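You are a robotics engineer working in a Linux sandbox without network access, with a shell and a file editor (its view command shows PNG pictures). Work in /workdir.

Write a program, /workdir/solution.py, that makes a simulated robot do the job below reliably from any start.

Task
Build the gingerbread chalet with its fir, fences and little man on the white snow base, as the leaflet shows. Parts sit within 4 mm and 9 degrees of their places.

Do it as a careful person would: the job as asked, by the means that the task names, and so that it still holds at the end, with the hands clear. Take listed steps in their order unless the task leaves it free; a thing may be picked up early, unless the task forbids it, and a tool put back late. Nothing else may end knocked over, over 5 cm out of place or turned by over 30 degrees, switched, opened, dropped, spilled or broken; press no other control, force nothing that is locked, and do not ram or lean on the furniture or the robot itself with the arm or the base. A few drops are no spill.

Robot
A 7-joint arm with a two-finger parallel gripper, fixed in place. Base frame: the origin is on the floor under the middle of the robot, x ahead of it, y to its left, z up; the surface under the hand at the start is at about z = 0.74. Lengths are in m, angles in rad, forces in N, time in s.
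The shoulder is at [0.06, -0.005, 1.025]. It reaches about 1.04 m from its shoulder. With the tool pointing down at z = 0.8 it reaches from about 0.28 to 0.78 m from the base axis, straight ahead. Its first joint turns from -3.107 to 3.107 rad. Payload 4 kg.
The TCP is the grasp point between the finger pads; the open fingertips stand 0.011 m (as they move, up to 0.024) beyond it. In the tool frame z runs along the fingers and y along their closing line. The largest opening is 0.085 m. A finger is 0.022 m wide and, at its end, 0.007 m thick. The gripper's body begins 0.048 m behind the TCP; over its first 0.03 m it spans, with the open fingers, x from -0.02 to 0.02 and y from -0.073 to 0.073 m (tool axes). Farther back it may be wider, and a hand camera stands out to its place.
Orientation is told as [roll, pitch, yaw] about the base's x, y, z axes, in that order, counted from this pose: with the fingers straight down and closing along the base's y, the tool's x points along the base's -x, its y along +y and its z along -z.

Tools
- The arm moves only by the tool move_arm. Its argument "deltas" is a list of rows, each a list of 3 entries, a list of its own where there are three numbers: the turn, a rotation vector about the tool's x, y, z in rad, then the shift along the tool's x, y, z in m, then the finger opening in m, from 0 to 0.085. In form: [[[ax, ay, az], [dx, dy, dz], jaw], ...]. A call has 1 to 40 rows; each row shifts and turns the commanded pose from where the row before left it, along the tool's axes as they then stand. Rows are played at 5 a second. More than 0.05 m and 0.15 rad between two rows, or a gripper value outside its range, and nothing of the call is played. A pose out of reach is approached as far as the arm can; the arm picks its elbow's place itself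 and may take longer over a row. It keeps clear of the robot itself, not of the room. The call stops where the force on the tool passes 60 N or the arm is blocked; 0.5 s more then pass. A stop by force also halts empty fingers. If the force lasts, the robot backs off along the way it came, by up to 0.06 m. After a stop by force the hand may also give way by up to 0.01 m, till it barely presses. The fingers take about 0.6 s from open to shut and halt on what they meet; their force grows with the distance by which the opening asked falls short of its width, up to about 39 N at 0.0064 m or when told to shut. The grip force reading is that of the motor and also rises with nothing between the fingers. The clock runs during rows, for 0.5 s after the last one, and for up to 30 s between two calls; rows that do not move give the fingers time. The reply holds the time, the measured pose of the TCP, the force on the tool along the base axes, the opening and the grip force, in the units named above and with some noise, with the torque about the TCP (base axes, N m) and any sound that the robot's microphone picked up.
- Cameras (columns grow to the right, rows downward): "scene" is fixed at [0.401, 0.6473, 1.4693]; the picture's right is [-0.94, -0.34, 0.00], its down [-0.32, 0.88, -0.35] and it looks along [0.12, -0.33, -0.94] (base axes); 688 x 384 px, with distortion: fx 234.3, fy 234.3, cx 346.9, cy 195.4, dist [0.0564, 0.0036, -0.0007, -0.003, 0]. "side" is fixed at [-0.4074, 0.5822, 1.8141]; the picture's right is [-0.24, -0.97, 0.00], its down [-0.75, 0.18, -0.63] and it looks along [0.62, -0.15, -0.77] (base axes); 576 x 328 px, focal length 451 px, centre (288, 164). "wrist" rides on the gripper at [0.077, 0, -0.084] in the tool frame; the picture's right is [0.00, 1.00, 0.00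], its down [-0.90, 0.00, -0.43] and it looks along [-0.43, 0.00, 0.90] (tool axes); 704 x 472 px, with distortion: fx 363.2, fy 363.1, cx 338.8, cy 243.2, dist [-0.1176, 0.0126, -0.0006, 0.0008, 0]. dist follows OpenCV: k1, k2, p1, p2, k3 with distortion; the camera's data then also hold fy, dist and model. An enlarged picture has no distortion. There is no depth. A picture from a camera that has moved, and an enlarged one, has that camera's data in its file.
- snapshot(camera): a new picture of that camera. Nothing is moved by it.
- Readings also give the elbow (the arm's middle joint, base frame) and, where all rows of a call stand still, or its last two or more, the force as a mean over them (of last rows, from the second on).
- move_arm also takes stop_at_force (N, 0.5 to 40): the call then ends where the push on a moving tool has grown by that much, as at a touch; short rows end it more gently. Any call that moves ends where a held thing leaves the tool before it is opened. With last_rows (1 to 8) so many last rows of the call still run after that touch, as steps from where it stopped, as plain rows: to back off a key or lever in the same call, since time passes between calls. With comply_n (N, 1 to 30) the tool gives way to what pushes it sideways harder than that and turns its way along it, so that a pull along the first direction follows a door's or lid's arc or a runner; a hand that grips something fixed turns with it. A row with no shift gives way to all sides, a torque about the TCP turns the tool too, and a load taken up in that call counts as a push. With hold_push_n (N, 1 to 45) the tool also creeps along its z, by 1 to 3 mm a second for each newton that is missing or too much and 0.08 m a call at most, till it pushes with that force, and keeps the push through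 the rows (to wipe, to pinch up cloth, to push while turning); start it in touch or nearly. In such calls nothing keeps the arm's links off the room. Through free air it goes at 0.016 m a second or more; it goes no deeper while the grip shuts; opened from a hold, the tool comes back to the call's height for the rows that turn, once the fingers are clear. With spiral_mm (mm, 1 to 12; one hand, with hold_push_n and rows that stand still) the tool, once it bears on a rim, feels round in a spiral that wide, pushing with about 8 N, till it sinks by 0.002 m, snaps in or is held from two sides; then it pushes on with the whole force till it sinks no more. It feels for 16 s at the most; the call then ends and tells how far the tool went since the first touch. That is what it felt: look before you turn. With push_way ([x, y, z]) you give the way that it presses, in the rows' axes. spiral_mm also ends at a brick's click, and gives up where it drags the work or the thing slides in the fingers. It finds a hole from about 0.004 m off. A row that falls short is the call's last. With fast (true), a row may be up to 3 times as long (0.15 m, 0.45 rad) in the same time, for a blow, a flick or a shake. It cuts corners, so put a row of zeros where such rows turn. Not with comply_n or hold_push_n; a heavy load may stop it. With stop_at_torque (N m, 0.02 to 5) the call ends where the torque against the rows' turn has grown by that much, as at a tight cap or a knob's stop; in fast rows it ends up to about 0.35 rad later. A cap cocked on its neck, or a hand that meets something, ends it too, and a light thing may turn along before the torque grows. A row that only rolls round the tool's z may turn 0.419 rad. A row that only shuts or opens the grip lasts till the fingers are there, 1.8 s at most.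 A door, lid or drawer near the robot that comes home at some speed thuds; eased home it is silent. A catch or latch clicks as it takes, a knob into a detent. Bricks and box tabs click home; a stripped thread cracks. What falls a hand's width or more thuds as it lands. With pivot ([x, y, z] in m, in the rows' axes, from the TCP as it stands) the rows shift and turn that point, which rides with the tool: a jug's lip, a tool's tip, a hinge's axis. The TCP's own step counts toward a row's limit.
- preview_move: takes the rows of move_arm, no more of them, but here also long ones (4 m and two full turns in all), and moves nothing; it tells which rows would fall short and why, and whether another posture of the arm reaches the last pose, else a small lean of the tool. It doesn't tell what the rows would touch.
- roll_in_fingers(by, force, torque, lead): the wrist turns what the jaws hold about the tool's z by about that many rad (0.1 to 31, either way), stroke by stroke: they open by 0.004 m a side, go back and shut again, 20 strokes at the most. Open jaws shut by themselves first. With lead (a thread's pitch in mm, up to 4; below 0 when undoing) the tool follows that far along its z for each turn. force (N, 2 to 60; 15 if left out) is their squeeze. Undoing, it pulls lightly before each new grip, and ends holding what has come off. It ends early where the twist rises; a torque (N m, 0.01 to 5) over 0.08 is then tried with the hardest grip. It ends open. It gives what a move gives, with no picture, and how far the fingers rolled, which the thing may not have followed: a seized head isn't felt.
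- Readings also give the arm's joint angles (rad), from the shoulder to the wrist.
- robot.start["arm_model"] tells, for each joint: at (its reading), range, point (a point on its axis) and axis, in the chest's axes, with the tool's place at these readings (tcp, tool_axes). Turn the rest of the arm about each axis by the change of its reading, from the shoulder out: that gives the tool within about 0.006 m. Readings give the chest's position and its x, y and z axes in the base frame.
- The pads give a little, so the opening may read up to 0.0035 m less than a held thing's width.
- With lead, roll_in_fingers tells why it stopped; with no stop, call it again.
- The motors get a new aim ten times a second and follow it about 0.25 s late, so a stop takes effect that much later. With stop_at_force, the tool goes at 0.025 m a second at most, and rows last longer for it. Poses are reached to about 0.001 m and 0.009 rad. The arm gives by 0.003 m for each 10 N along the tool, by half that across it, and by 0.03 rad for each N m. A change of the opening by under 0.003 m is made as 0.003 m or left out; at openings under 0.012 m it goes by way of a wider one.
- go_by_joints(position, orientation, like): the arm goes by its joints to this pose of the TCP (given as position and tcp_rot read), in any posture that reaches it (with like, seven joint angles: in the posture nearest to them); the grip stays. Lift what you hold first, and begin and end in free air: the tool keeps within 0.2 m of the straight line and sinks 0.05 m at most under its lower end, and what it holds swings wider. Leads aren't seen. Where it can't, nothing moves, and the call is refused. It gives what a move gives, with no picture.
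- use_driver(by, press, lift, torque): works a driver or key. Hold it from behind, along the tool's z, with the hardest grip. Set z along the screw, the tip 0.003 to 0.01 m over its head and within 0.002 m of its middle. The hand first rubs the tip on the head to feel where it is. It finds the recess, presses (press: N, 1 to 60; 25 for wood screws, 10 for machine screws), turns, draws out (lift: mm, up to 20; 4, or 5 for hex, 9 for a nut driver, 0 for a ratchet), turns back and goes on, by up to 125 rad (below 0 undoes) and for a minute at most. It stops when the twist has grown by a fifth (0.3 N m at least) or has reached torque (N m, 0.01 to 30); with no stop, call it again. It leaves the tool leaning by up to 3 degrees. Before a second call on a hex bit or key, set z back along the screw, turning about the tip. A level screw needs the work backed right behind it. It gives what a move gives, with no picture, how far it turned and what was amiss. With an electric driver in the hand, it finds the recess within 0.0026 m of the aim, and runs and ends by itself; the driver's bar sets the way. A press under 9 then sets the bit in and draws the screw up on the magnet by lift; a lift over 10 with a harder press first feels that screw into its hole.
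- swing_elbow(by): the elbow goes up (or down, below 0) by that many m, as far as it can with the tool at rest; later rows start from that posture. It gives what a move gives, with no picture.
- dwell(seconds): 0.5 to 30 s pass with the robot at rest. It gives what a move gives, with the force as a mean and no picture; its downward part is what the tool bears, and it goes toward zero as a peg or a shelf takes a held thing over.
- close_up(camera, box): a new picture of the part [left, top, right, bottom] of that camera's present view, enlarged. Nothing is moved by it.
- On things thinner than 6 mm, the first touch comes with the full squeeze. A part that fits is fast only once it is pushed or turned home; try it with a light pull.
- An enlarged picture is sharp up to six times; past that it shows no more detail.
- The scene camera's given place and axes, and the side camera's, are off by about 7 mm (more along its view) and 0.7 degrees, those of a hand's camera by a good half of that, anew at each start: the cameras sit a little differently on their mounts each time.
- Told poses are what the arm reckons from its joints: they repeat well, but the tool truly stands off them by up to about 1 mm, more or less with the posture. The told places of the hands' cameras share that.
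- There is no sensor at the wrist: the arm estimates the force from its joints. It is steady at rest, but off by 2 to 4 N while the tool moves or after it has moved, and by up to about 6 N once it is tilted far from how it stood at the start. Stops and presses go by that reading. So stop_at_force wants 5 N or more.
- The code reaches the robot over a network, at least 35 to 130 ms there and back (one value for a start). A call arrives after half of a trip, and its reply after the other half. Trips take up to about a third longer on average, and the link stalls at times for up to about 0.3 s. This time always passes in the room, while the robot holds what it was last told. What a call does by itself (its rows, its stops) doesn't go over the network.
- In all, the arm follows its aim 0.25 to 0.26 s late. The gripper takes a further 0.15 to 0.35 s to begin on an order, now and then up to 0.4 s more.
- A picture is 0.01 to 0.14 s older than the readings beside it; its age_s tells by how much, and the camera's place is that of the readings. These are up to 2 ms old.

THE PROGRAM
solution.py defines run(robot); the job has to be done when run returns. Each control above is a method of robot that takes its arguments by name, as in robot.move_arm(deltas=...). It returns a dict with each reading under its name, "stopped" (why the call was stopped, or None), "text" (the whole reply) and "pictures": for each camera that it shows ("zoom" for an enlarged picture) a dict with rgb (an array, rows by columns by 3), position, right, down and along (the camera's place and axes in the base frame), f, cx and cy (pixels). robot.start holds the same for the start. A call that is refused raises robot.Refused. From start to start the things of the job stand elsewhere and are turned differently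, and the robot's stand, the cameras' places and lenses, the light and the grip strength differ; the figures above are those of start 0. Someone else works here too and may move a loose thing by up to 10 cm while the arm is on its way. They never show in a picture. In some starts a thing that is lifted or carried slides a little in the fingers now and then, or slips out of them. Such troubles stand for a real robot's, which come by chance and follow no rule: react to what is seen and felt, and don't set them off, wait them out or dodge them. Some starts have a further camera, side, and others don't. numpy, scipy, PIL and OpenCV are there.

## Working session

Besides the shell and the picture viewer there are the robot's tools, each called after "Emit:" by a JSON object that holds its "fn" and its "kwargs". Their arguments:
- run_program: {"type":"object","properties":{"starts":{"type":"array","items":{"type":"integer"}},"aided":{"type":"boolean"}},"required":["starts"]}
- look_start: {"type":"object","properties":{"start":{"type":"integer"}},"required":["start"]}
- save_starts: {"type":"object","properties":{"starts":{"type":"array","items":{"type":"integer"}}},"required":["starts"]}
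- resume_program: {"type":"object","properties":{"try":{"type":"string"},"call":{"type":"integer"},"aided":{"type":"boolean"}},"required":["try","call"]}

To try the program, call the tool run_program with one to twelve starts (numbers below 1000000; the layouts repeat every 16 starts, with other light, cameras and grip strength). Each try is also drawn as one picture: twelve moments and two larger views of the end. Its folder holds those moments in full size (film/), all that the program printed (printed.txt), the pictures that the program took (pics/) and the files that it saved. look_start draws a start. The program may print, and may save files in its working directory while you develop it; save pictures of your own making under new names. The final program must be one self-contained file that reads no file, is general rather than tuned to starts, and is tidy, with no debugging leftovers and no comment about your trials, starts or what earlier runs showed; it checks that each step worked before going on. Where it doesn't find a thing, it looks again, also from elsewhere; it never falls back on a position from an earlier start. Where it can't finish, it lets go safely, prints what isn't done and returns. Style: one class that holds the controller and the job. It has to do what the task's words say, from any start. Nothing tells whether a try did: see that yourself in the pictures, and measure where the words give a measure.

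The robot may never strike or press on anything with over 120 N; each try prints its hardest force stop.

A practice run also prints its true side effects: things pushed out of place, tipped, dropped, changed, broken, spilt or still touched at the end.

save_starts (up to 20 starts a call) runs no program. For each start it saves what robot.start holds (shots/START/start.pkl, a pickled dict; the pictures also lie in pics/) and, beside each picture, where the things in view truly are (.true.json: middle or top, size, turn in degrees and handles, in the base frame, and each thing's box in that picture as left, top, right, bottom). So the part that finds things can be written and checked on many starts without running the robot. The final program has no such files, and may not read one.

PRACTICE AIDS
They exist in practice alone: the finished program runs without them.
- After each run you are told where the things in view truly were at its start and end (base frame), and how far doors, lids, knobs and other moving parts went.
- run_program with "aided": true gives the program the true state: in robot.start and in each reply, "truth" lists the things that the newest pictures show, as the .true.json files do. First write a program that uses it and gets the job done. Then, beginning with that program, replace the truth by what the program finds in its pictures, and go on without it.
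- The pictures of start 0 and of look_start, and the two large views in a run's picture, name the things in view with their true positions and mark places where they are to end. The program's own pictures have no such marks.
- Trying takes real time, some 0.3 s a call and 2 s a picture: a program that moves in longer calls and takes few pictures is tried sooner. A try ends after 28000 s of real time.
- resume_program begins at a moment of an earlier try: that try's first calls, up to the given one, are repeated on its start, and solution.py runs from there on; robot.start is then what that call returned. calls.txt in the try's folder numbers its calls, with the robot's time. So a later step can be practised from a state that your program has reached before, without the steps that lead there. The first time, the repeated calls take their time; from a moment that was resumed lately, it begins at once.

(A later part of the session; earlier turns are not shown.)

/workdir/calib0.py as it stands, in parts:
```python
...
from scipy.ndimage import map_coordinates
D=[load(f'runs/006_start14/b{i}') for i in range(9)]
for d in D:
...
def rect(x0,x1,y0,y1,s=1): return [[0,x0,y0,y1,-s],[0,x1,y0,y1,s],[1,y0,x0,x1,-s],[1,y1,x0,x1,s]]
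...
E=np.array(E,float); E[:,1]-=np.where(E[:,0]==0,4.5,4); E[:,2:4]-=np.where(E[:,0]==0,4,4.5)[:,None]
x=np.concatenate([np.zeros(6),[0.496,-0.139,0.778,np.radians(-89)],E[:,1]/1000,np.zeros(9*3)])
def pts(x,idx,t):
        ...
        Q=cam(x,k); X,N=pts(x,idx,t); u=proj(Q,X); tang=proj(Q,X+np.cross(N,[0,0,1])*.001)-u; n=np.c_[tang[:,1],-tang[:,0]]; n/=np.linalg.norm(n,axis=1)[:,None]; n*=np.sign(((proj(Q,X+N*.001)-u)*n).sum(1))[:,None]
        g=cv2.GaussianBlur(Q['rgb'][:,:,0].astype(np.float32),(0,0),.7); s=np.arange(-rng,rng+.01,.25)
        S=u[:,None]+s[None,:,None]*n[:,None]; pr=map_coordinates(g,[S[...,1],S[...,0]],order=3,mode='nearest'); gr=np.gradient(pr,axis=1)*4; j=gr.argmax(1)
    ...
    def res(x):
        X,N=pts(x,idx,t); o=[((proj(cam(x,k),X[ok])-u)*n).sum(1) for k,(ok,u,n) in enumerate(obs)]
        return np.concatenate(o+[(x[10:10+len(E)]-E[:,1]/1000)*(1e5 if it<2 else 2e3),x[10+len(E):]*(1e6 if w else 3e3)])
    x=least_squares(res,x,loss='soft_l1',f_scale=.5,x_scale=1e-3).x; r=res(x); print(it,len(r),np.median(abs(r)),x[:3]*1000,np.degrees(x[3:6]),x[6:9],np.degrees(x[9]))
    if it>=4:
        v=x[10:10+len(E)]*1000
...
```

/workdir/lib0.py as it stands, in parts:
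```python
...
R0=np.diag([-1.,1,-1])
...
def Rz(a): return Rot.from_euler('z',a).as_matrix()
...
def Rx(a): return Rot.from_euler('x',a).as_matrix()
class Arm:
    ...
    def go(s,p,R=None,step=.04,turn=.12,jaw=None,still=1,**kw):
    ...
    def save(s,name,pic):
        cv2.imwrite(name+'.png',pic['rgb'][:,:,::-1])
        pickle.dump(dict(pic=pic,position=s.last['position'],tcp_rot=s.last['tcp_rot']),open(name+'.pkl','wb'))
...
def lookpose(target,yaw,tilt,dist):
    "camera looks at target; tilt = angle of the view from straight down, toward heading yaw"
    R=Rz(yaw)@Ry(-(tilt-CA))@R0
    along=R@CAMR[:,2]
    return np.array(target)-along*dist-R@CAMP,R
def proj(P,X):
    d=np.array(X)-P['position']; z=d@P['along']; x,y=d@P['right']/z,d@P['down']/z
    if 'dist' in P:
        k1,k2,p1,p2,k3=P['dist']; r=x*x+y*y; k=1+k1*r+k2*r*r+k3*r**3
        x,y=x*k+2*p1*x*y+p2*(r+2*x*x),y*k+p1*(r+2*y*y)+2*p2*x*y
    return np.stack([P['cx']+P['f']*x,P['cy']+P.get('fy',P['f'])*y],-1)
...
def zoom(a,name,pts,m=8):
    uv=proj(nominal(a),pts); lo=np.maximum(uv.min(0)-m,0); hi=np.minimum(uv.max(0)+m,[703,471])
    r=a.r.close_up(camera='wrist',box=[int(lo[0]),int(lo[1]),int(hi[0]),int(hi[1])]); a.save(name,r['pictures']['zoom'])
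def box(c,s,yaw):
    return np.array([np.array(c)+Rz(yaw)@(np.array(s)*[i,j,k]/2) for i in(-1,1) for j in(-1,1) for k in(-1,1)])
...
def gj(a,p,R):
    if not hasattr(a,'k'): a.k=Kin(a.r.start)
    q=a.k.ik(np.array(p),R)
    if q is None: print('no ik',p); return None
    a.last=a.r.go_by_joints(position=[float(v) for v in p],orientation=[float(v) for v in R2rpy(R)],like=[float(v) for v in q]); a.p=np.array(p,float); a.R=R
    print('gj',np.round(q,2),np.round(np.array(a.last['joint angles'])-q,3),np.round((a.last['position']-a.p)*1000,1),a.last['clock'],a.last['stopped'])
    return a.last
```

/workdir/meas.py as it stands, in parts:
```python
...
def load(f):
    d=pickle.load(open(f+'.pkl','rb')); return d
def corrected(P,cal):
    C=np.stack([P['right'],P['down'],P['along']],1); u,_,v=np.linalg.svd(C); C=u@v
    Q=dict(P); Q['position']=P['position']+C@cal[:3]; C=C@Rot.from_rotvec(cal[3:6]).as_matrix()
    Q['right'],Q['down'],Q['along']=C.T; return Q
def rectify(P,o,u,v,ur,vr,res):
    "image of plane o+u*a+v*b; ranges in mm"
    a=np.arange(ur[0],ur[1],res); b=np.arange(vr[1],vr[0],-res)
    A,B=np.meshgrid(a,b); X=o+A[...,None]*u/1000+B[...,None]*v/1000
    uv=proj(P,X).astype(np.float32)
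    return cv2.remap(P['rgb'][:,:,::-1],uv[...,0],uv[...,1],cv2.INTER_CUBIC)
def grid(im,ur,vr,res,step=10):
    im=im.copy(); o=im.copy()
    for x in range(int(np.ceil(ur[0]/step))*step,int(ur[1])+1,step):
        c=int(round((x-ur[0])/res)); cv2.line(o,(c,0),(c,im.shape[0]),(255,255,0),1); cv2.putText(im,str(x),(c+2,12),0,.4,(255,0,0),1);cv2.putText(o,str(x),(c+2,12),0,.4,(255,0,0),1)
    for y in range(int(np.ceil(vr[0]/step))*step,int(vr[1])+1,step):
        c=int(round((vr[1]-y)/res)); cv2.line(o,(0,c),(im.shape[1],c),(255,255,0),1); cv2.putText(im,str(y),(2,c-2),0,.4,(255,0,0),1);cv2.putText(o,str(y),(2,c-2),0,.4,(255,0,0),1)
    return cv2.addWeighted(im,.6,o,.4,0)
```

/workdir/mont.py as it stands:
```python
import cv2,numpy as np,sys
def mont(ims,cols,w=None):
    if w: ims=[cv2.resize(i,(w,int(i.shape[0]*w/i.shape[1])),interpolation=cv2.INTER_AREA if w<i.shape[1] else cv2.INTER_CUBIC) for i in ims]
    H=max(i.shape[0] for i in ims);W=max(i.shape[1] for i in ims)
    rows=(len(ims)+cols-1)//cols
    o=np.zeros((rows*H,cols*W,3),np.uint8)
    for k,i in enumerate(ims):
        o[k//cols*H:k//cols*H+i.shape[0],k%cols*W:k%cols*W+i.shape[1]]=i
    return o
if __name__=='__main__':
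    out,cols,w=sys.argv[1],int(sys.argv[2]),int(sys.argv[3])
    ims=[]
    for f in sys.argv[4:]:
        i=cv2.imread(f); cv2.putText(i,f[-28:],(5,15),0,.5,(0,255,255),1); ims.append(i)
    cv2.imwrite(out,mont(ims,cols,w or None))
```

View /workdir/v/a.png

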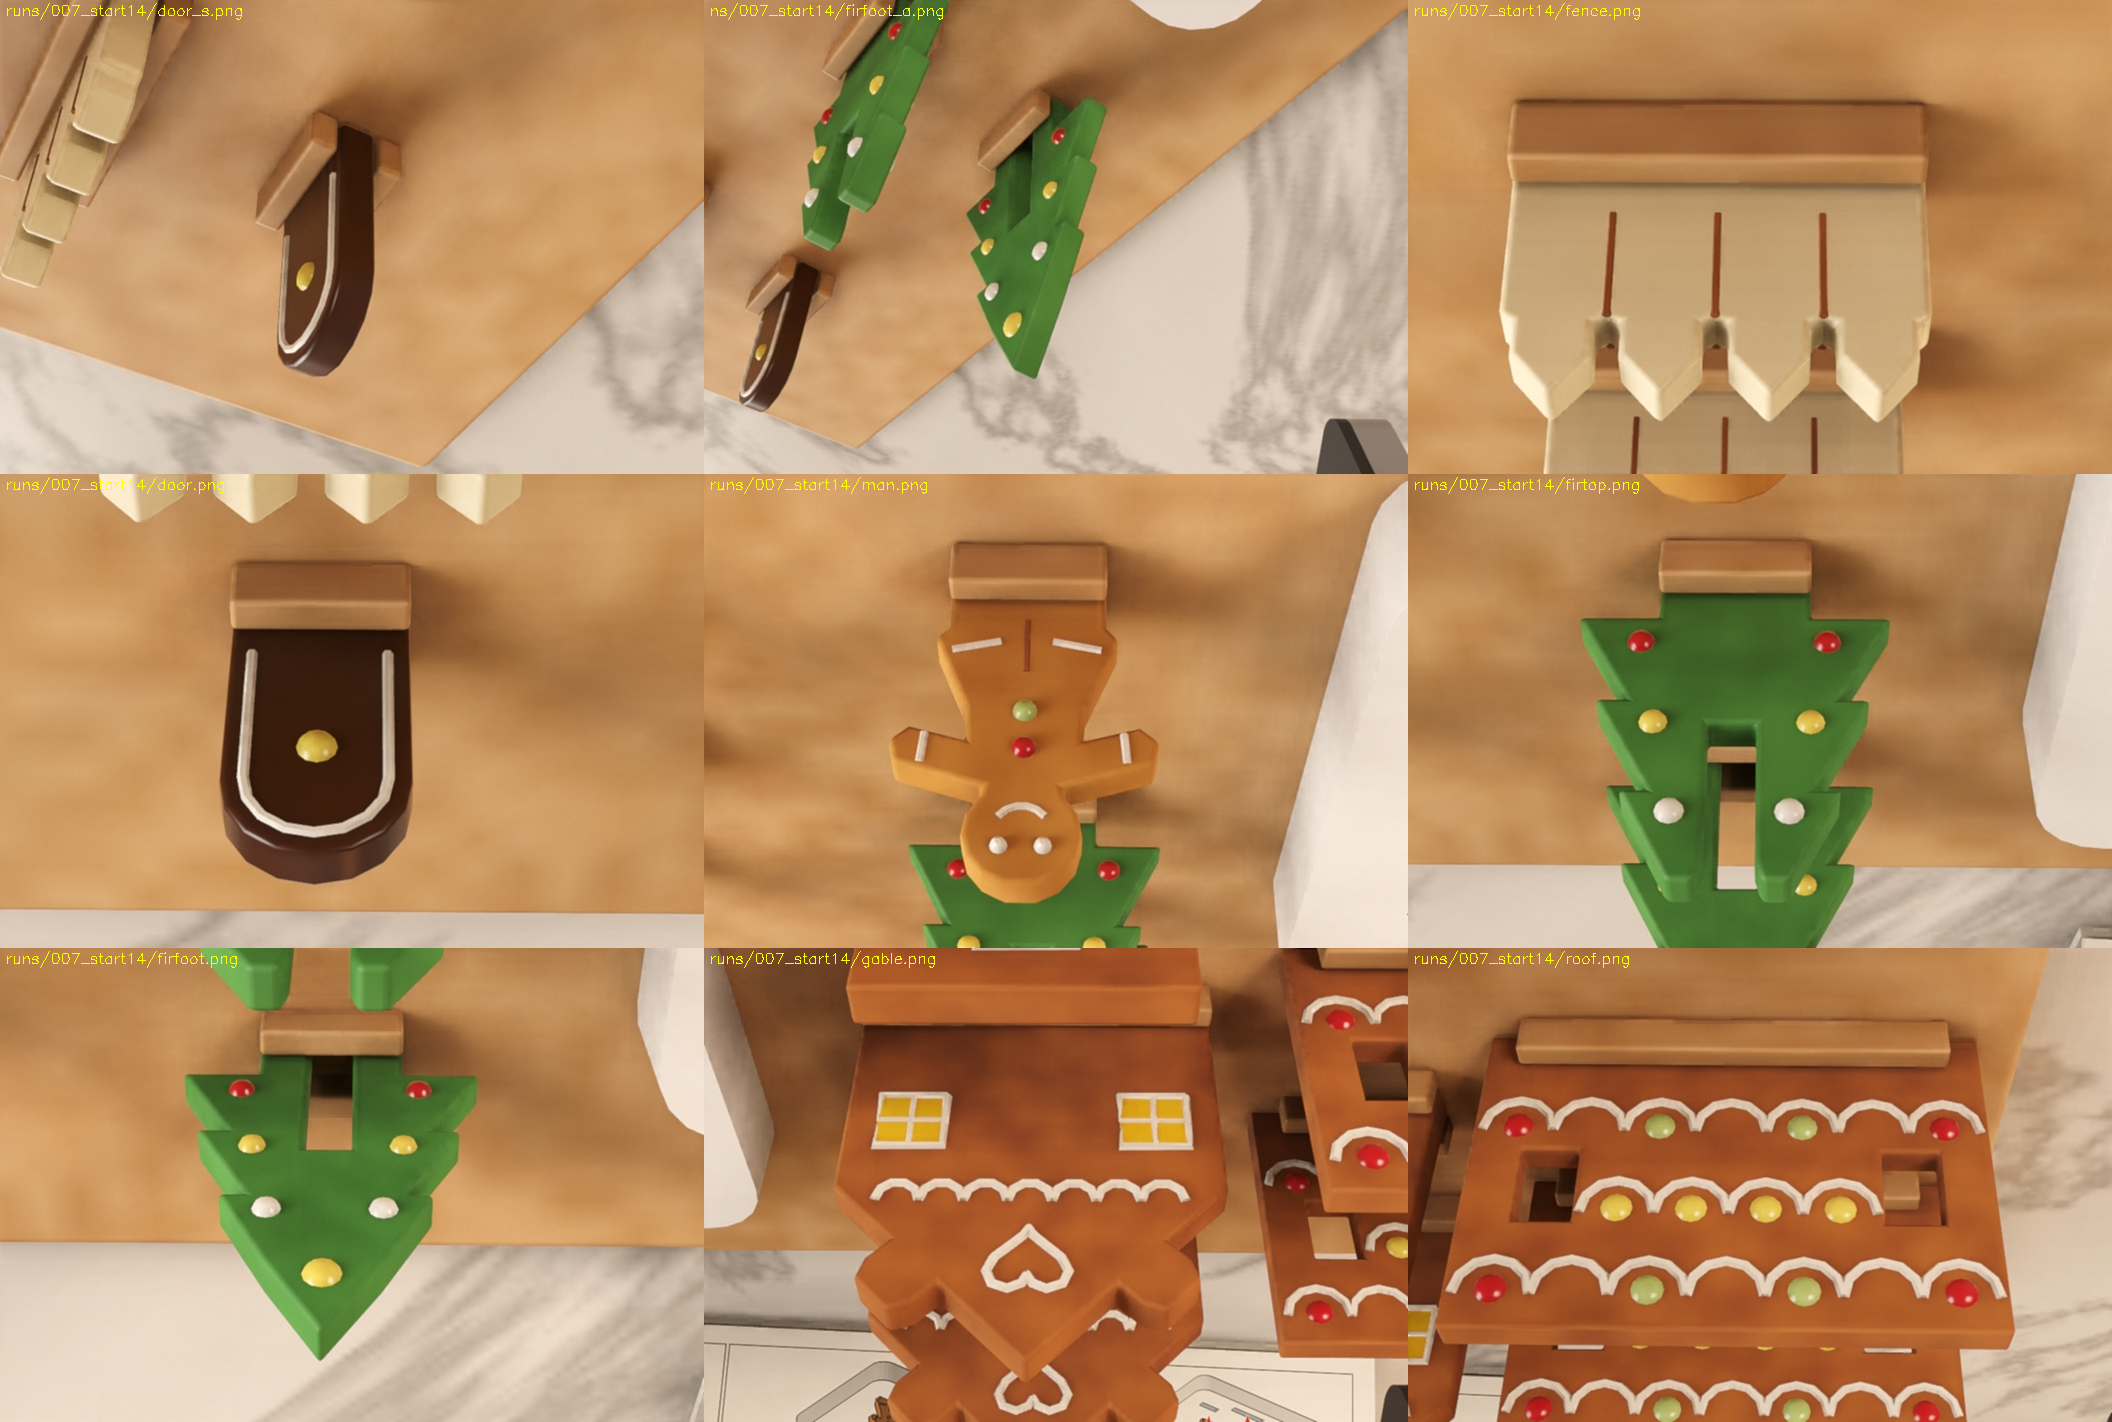

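View /workdir/v/b.png

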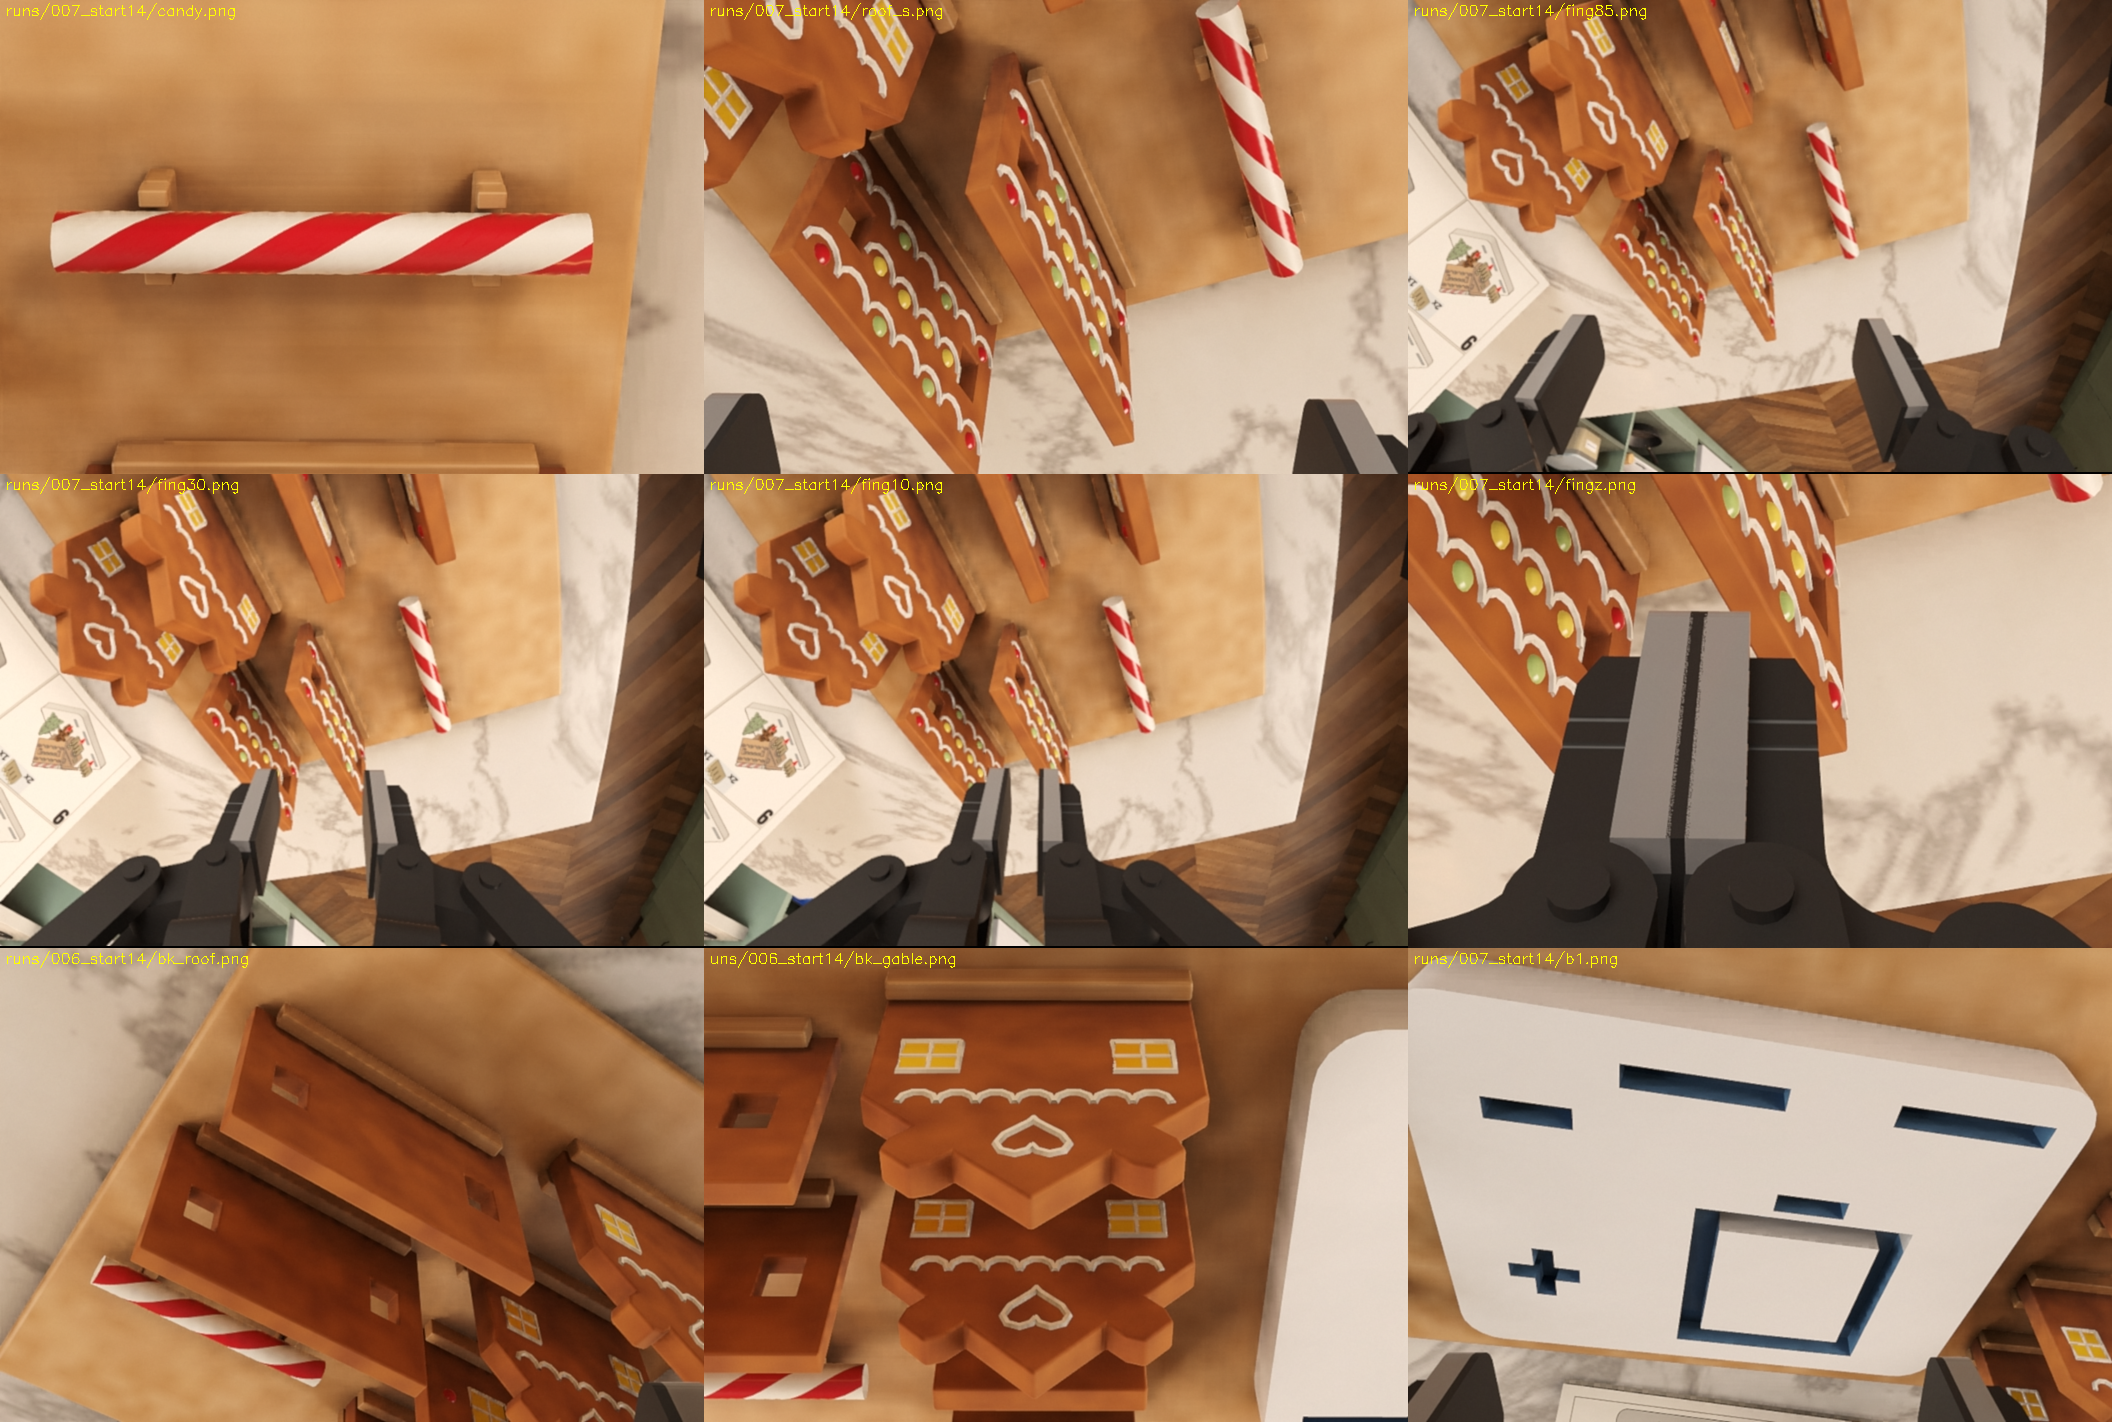

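```bash
cd /workdir; cat > calib2.py <<'E'
src=open('calib0.py').read()
a=src.index('E=rect(');b=src.index('x=np.concatenate')
src=src[:a]+'''def cr(cx,cy,w,h,s=1): return rect(cx-w/2,cx+w/2,cy-h/2,cy+h/2,s)
E=cr(-28,30,90.8,90.8)+cr(-28,30,69.2,69.2,-1)+cr(-28,-23.5,28.8,8.8)+cr(-76,-70,56.8,8.8)+cr(20,-70,56.8,8.8)+cr(80,-50,30.8,8.8)
E+=[[0,64.6,30.6,39.4,-1],[0,95.4,30.6,39.4,1],[1,19.6,75.6,84.4,-1],[1,50.4,75.6,84.4,1],[1,30.6,64.6,75.6,-1],[1,39.4,84.4,95.4,1],[0,75.6,39.4,50.4,-1],[0,84.4,19.6,30.6,1]]
E+=[[0,-120,-70,70,1],[0,120,-70,70,-1],[1,-90,-100,100,1],[1,90,-100,100,-1]]
E=np.array(E,float)
'''+src[b:]
src=src.replace("for i in range(9)]","for i in range(9)]+[load(f'runs/007_start14/b{i}') for i in range(2)]").replace('np.zeros(9*3)','np.zeros(11*3)').replace('np.zeros(6),','[.006,-.003,-.002,0,0,0],')
src=src.replace("Q['rgb'][:,:,0]","Q['rgb'][:,:,2]*.5+Q['rgb'][:,:,0]*.5").replace("(Q['rgb'][:,:,2]*.5+Q['rgb'][:,:,0]*.5.astype(np.float32)","((Q['rgb'][:,:,2]*.5+Q['rgb'][:,:,0]*.5).astype(np.float32)")
src=src.replace('(1e5 if it<2 else 2e3)','(1e5 if it<5 else 1e4)').replace('(1e6 if w else 3e3)','(1e6 if it<3 else 3e3)').replace('if it>=4:','if it>=5:')
exec(src)
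E
python3 calib2.py
```

```text
0 8815 0.3564451410963501 [ 7.12158409 -2.68303724  0.367477  ] [ 0.27500482 -0.26404496 -0.39964088] [ 0.49547378 -0.13723876  0.77791321] -88.78277141801192
1 8851 0.34639049893464563 [ 7.14104979 -2.68470954  0.34479711] [ 0.27327756 -0.26627377 -0.42783976] [ 0.49548199 -0.13724042  0.77796595] -88.76132239210186
2 8670 0.32043908120405773 [ 7.05323823 -2.60716467  0.34827977] [ 0.28896314 -0.25227146 -0.4164427 ] [ 0.49548282 -0.13723978  0.77800633] -88.77312795429489
3 8662 0.11606808136426697 [ 6.8153249  -2.82312606  0.65548319] [ 0.2667026  -0.20388018 -0.47800716] [ 0.49541375 -0.1372481   0.77762967] -88.70633158198264
4 8659 0.11627750647663272 [ 6.81801531 -2.82270367  0.65421815] [ 0.26671099 -0.20440665 -0.47772089] [ 0.49541379 -0.13724799  0.77763042] -88.7066110548492
5 8659 0.1121907570080013 [ 6.7556018  -2.82955944  0.60504407] [ 0.26784066 -0.19181774 -0.50839222] [ 0.49540693 -0.13724014  0.77759974] -88.67433431809503
[-73.42  17.37 -15.42  75.42] c -28.02 30.0 w 90.78 90.84
[-62.63   6.66  -4.61  64.62] c -27.99 30.01 w 69.29 69.22
[-42.4  -13.63 -27.86 -19.15] c -28.01 -23.5 w 28.77 8.71
[-104.38  -47.6   -74.38  -65.62] c -75.99 -70.0 w 56.78 8.76
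[ -8.38  48.37 -74.36 -65.61] c 20.0 -69.99 w 56.75 8.75
[ 64.6   95.34 -54.36 -45.64] c 79.97 -50.0 w 30.75 8.72
[64.6  95.37 19.62 50.36] c 79.99 34.99 w 30.77 30.73
[30.61 39.36 75.63 84.38] c 34.99 80.0 w 8.75 8.74
[-118.15  122.02  -90.05   90.16] c 1.94 0.06 w 240.17 180.21
[[-0.25 -0.03 -0.14]
 [-0.13  0.1  -0.39]
 [-0.02 -0.06 -0.22]
 [ 0.41  0.21  0.25]
 [-0.15  0.37  0.27]
 [ 0.08 -0.15  0.42]
 [ 0.02  0.17  0.15]
 [-0.01 -0.09  0.18]
 [ 0.26 -0.12 -0.  ]
 [-0.15 -0.26 -0.15]
 [ 0.13  0.03 -0.54]]
```

```bash
cd /workdir; cat > rect1.py <<'E'
from meas import *
cal=np.load('cal14.npy'); by=np.radians(-88.75); o=np.array([0.48545,-0.13948,0.7518]); Rb=Rz(by)
def face(name,x,y,t,w,h,res,run='007'):
    P=corrected(load(f'runs/{run}_start14/{name}')['pic'],cal)
    ur=(-w,w);vr=(-2,h)
    return grid(rectify(P,o+Rb@np.array([x,y-t/2,0])/1000,Rb[:,0],Rb[:,2],ur,vr,res),ur,vr,res,5 if res<.11 else 10)
cv2.imwrite('v/a.png',mont([face('gable',-200,40,10,55,112,.12),face('roof',-320,20,8,62,112,.12)],2))
cv2.imwrite('v/b.png',mont([face('firtop',185,40,8,34,98,.1),face('firfoot',185,95,8,34,98,.1),face('man',185,-45,8,34,98,.1)],3))
cv2.imwrite('v/c.png',mont([face('fence',300,-40,8,32,58,.08),face('door',300,70,8,32,58,.08)],2))
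E
python3 rect1.py
```

```text
(no output)
```

View /workdir/v/a.png

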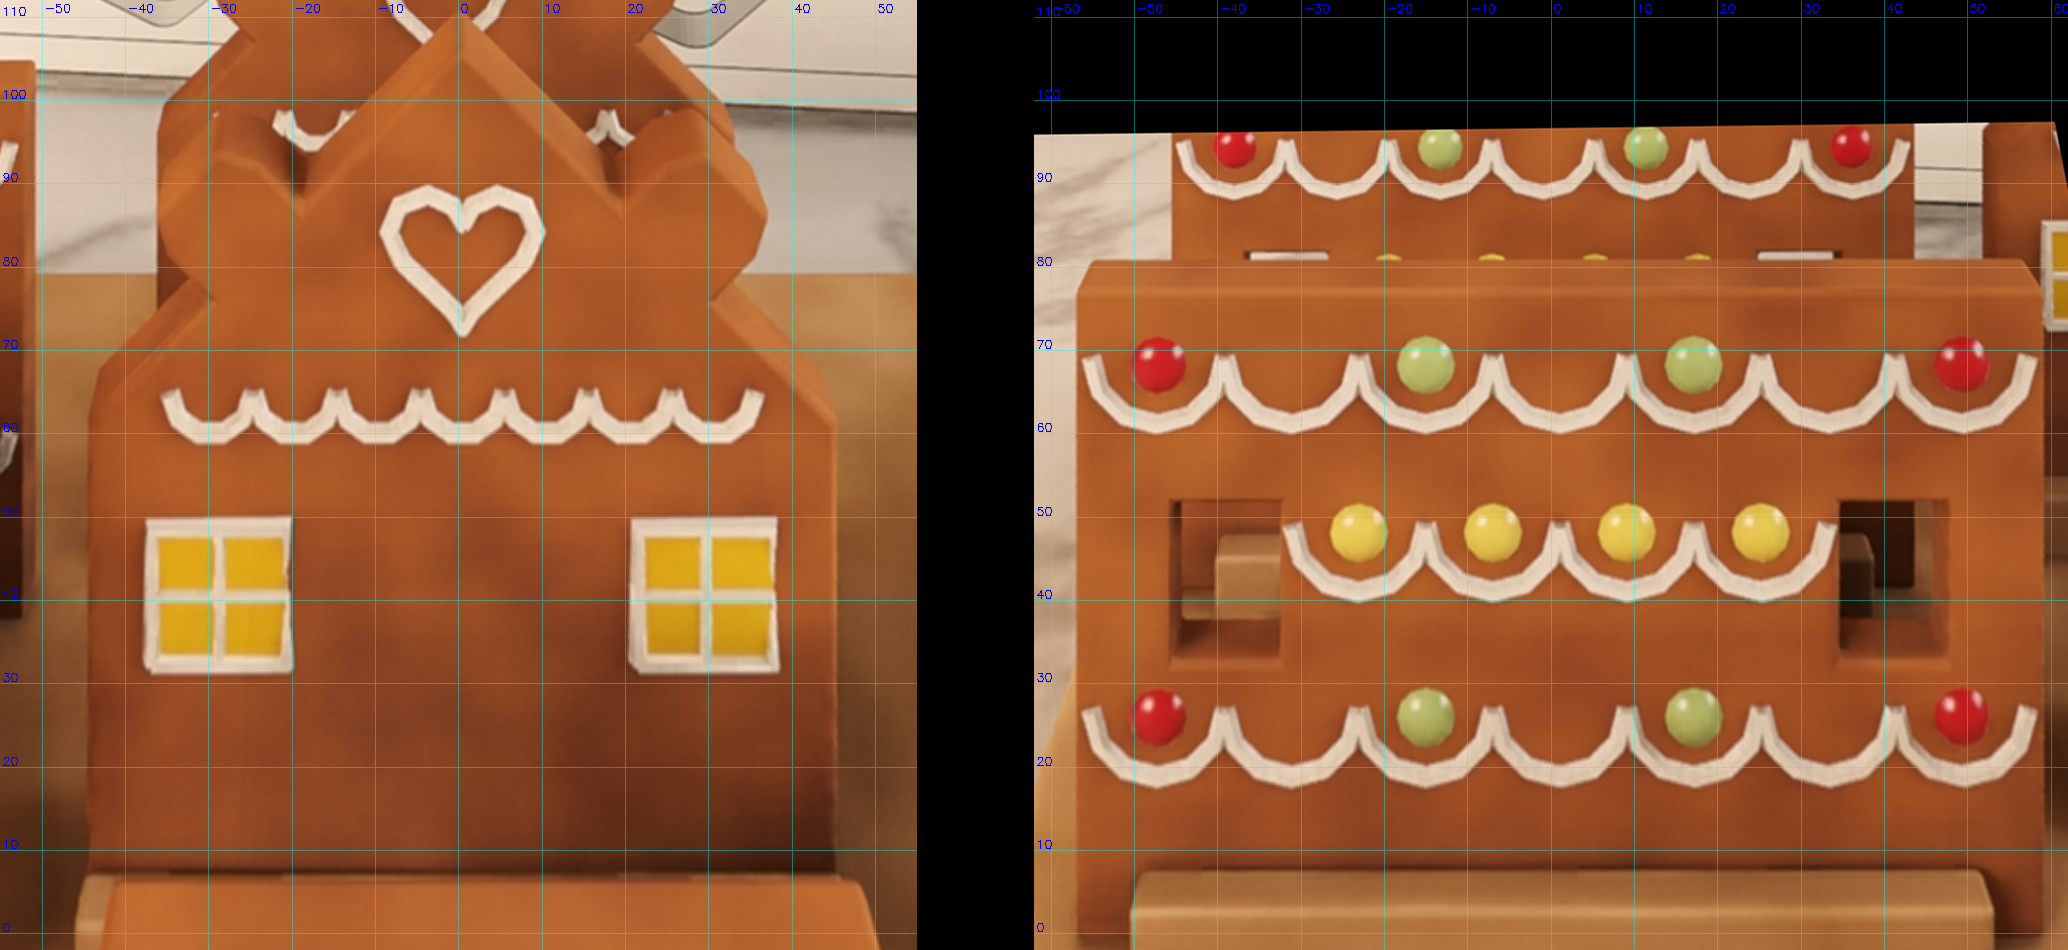

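View /workdir/v/b.png

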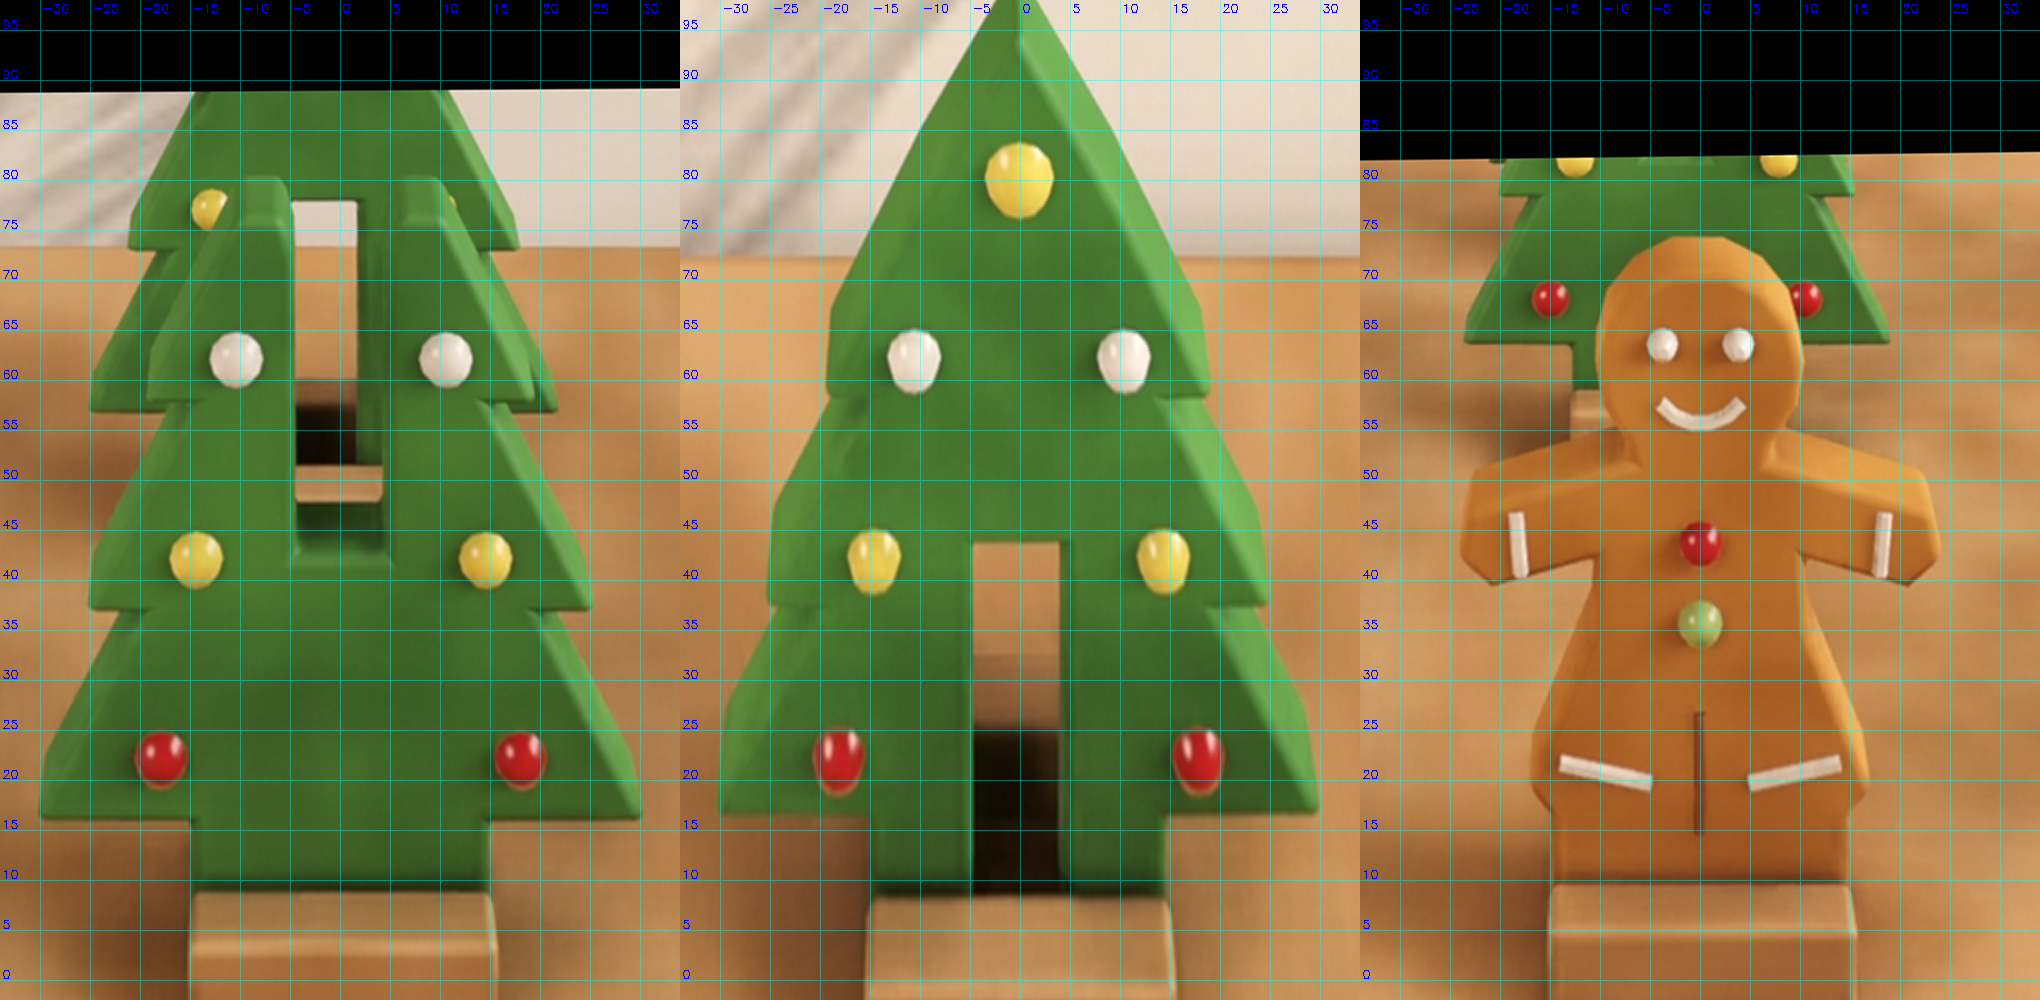

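View /workdir/v/c.png

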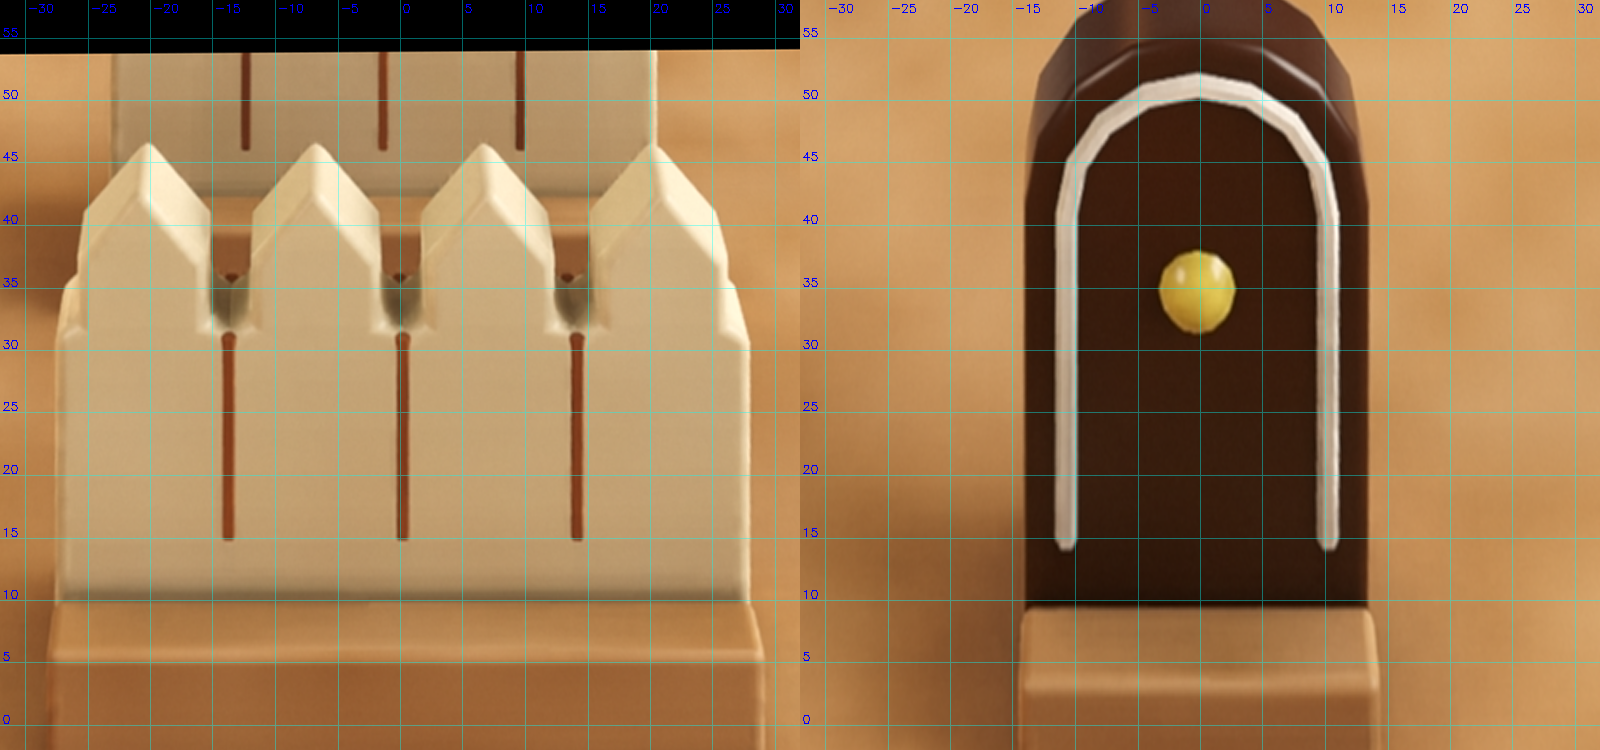

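```bash
cd /workdir; cat lib0.py > solution.py; cat >> solution.py <<'E'
def run(robot):
    a=Arm(robot); d=np.radians
    t=[t for t in robot.start['truth'] if t['name']=='snow base'][0]
    b=np.array(t['centre'])+[0,0,.013]; by=d(t['yaw']); az=np.degrees(np.arctan2(b[1],b[0]-.06))
    def view(name,c,yaw,tilt,dist):
        p,R=lookpose(c,d(yaw+az),d(tilt),dist)
        if gj(a,p,R) is None: return
        zoom(a,name,box(c,[.22,.16,0],by),10)
    gj(a,a.p,a.R)
    s=1 if a.last['joint angles'][6]<0 else -1
    for i,(y,tl,ds) in enumerate([(30,25.46,.3),(30,45,.28),(90,25.46,.36),(90,45,.28),(90,5,.27),(180,25.46,.3),(180,5,.27),(270,5,.27),(270,45,.28),(270,25.46,.25)]):
        view(f'b{i}',b,y*s,tl,ds)
    R=Rz(by if s>0 else by+np.pi)@R0
    gj(a,b+[0,0,.15],R)
    gj(a,b+[0,0,.05]+R[:,0]*.04,R)
    for j in (.085,.05,.01):
        a.go(a.p,jaw=j,still=6)
        for k,sg in enumerate((-1,1)):
            zoom(a,f'f{int(j*1000)}_{k}',np.array([a.p+R@[x,sg*(j/2+y),z] for x in (-.011,.011) for y in (0,.008) for z in (-.027+(.085-j)*.17,.011+(.085-j)*.2)]),28)
    if robot.start['position'][0]<.44 and robot.start['position'][1]<.2:
        P=robot.start['pictures']['scene']
        for n,yaw in enumerate((np.pi,-np.pi/2)):
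            gj(a,b+[0,0,.15],R)
            gj(a,np.array([.42,.3,1.1]),Rx(d(-45))@Rz(yaw)@R0)
            uv=proj(P,box(a.p-a.R[:,2]*.09,[.22,.22,.24],0)); lo=np.maximum(uv.min(0),0);hi=np.minimum(uv.max(0),[687,383])
            a.save(f'g{n}',robot.close_up(camera='scene',box=[int(lo[0]),int(lo[1]),int(hi[0]),int(hi[1])])['pictures']['zoom'])
E
```

```text
(no output)
```

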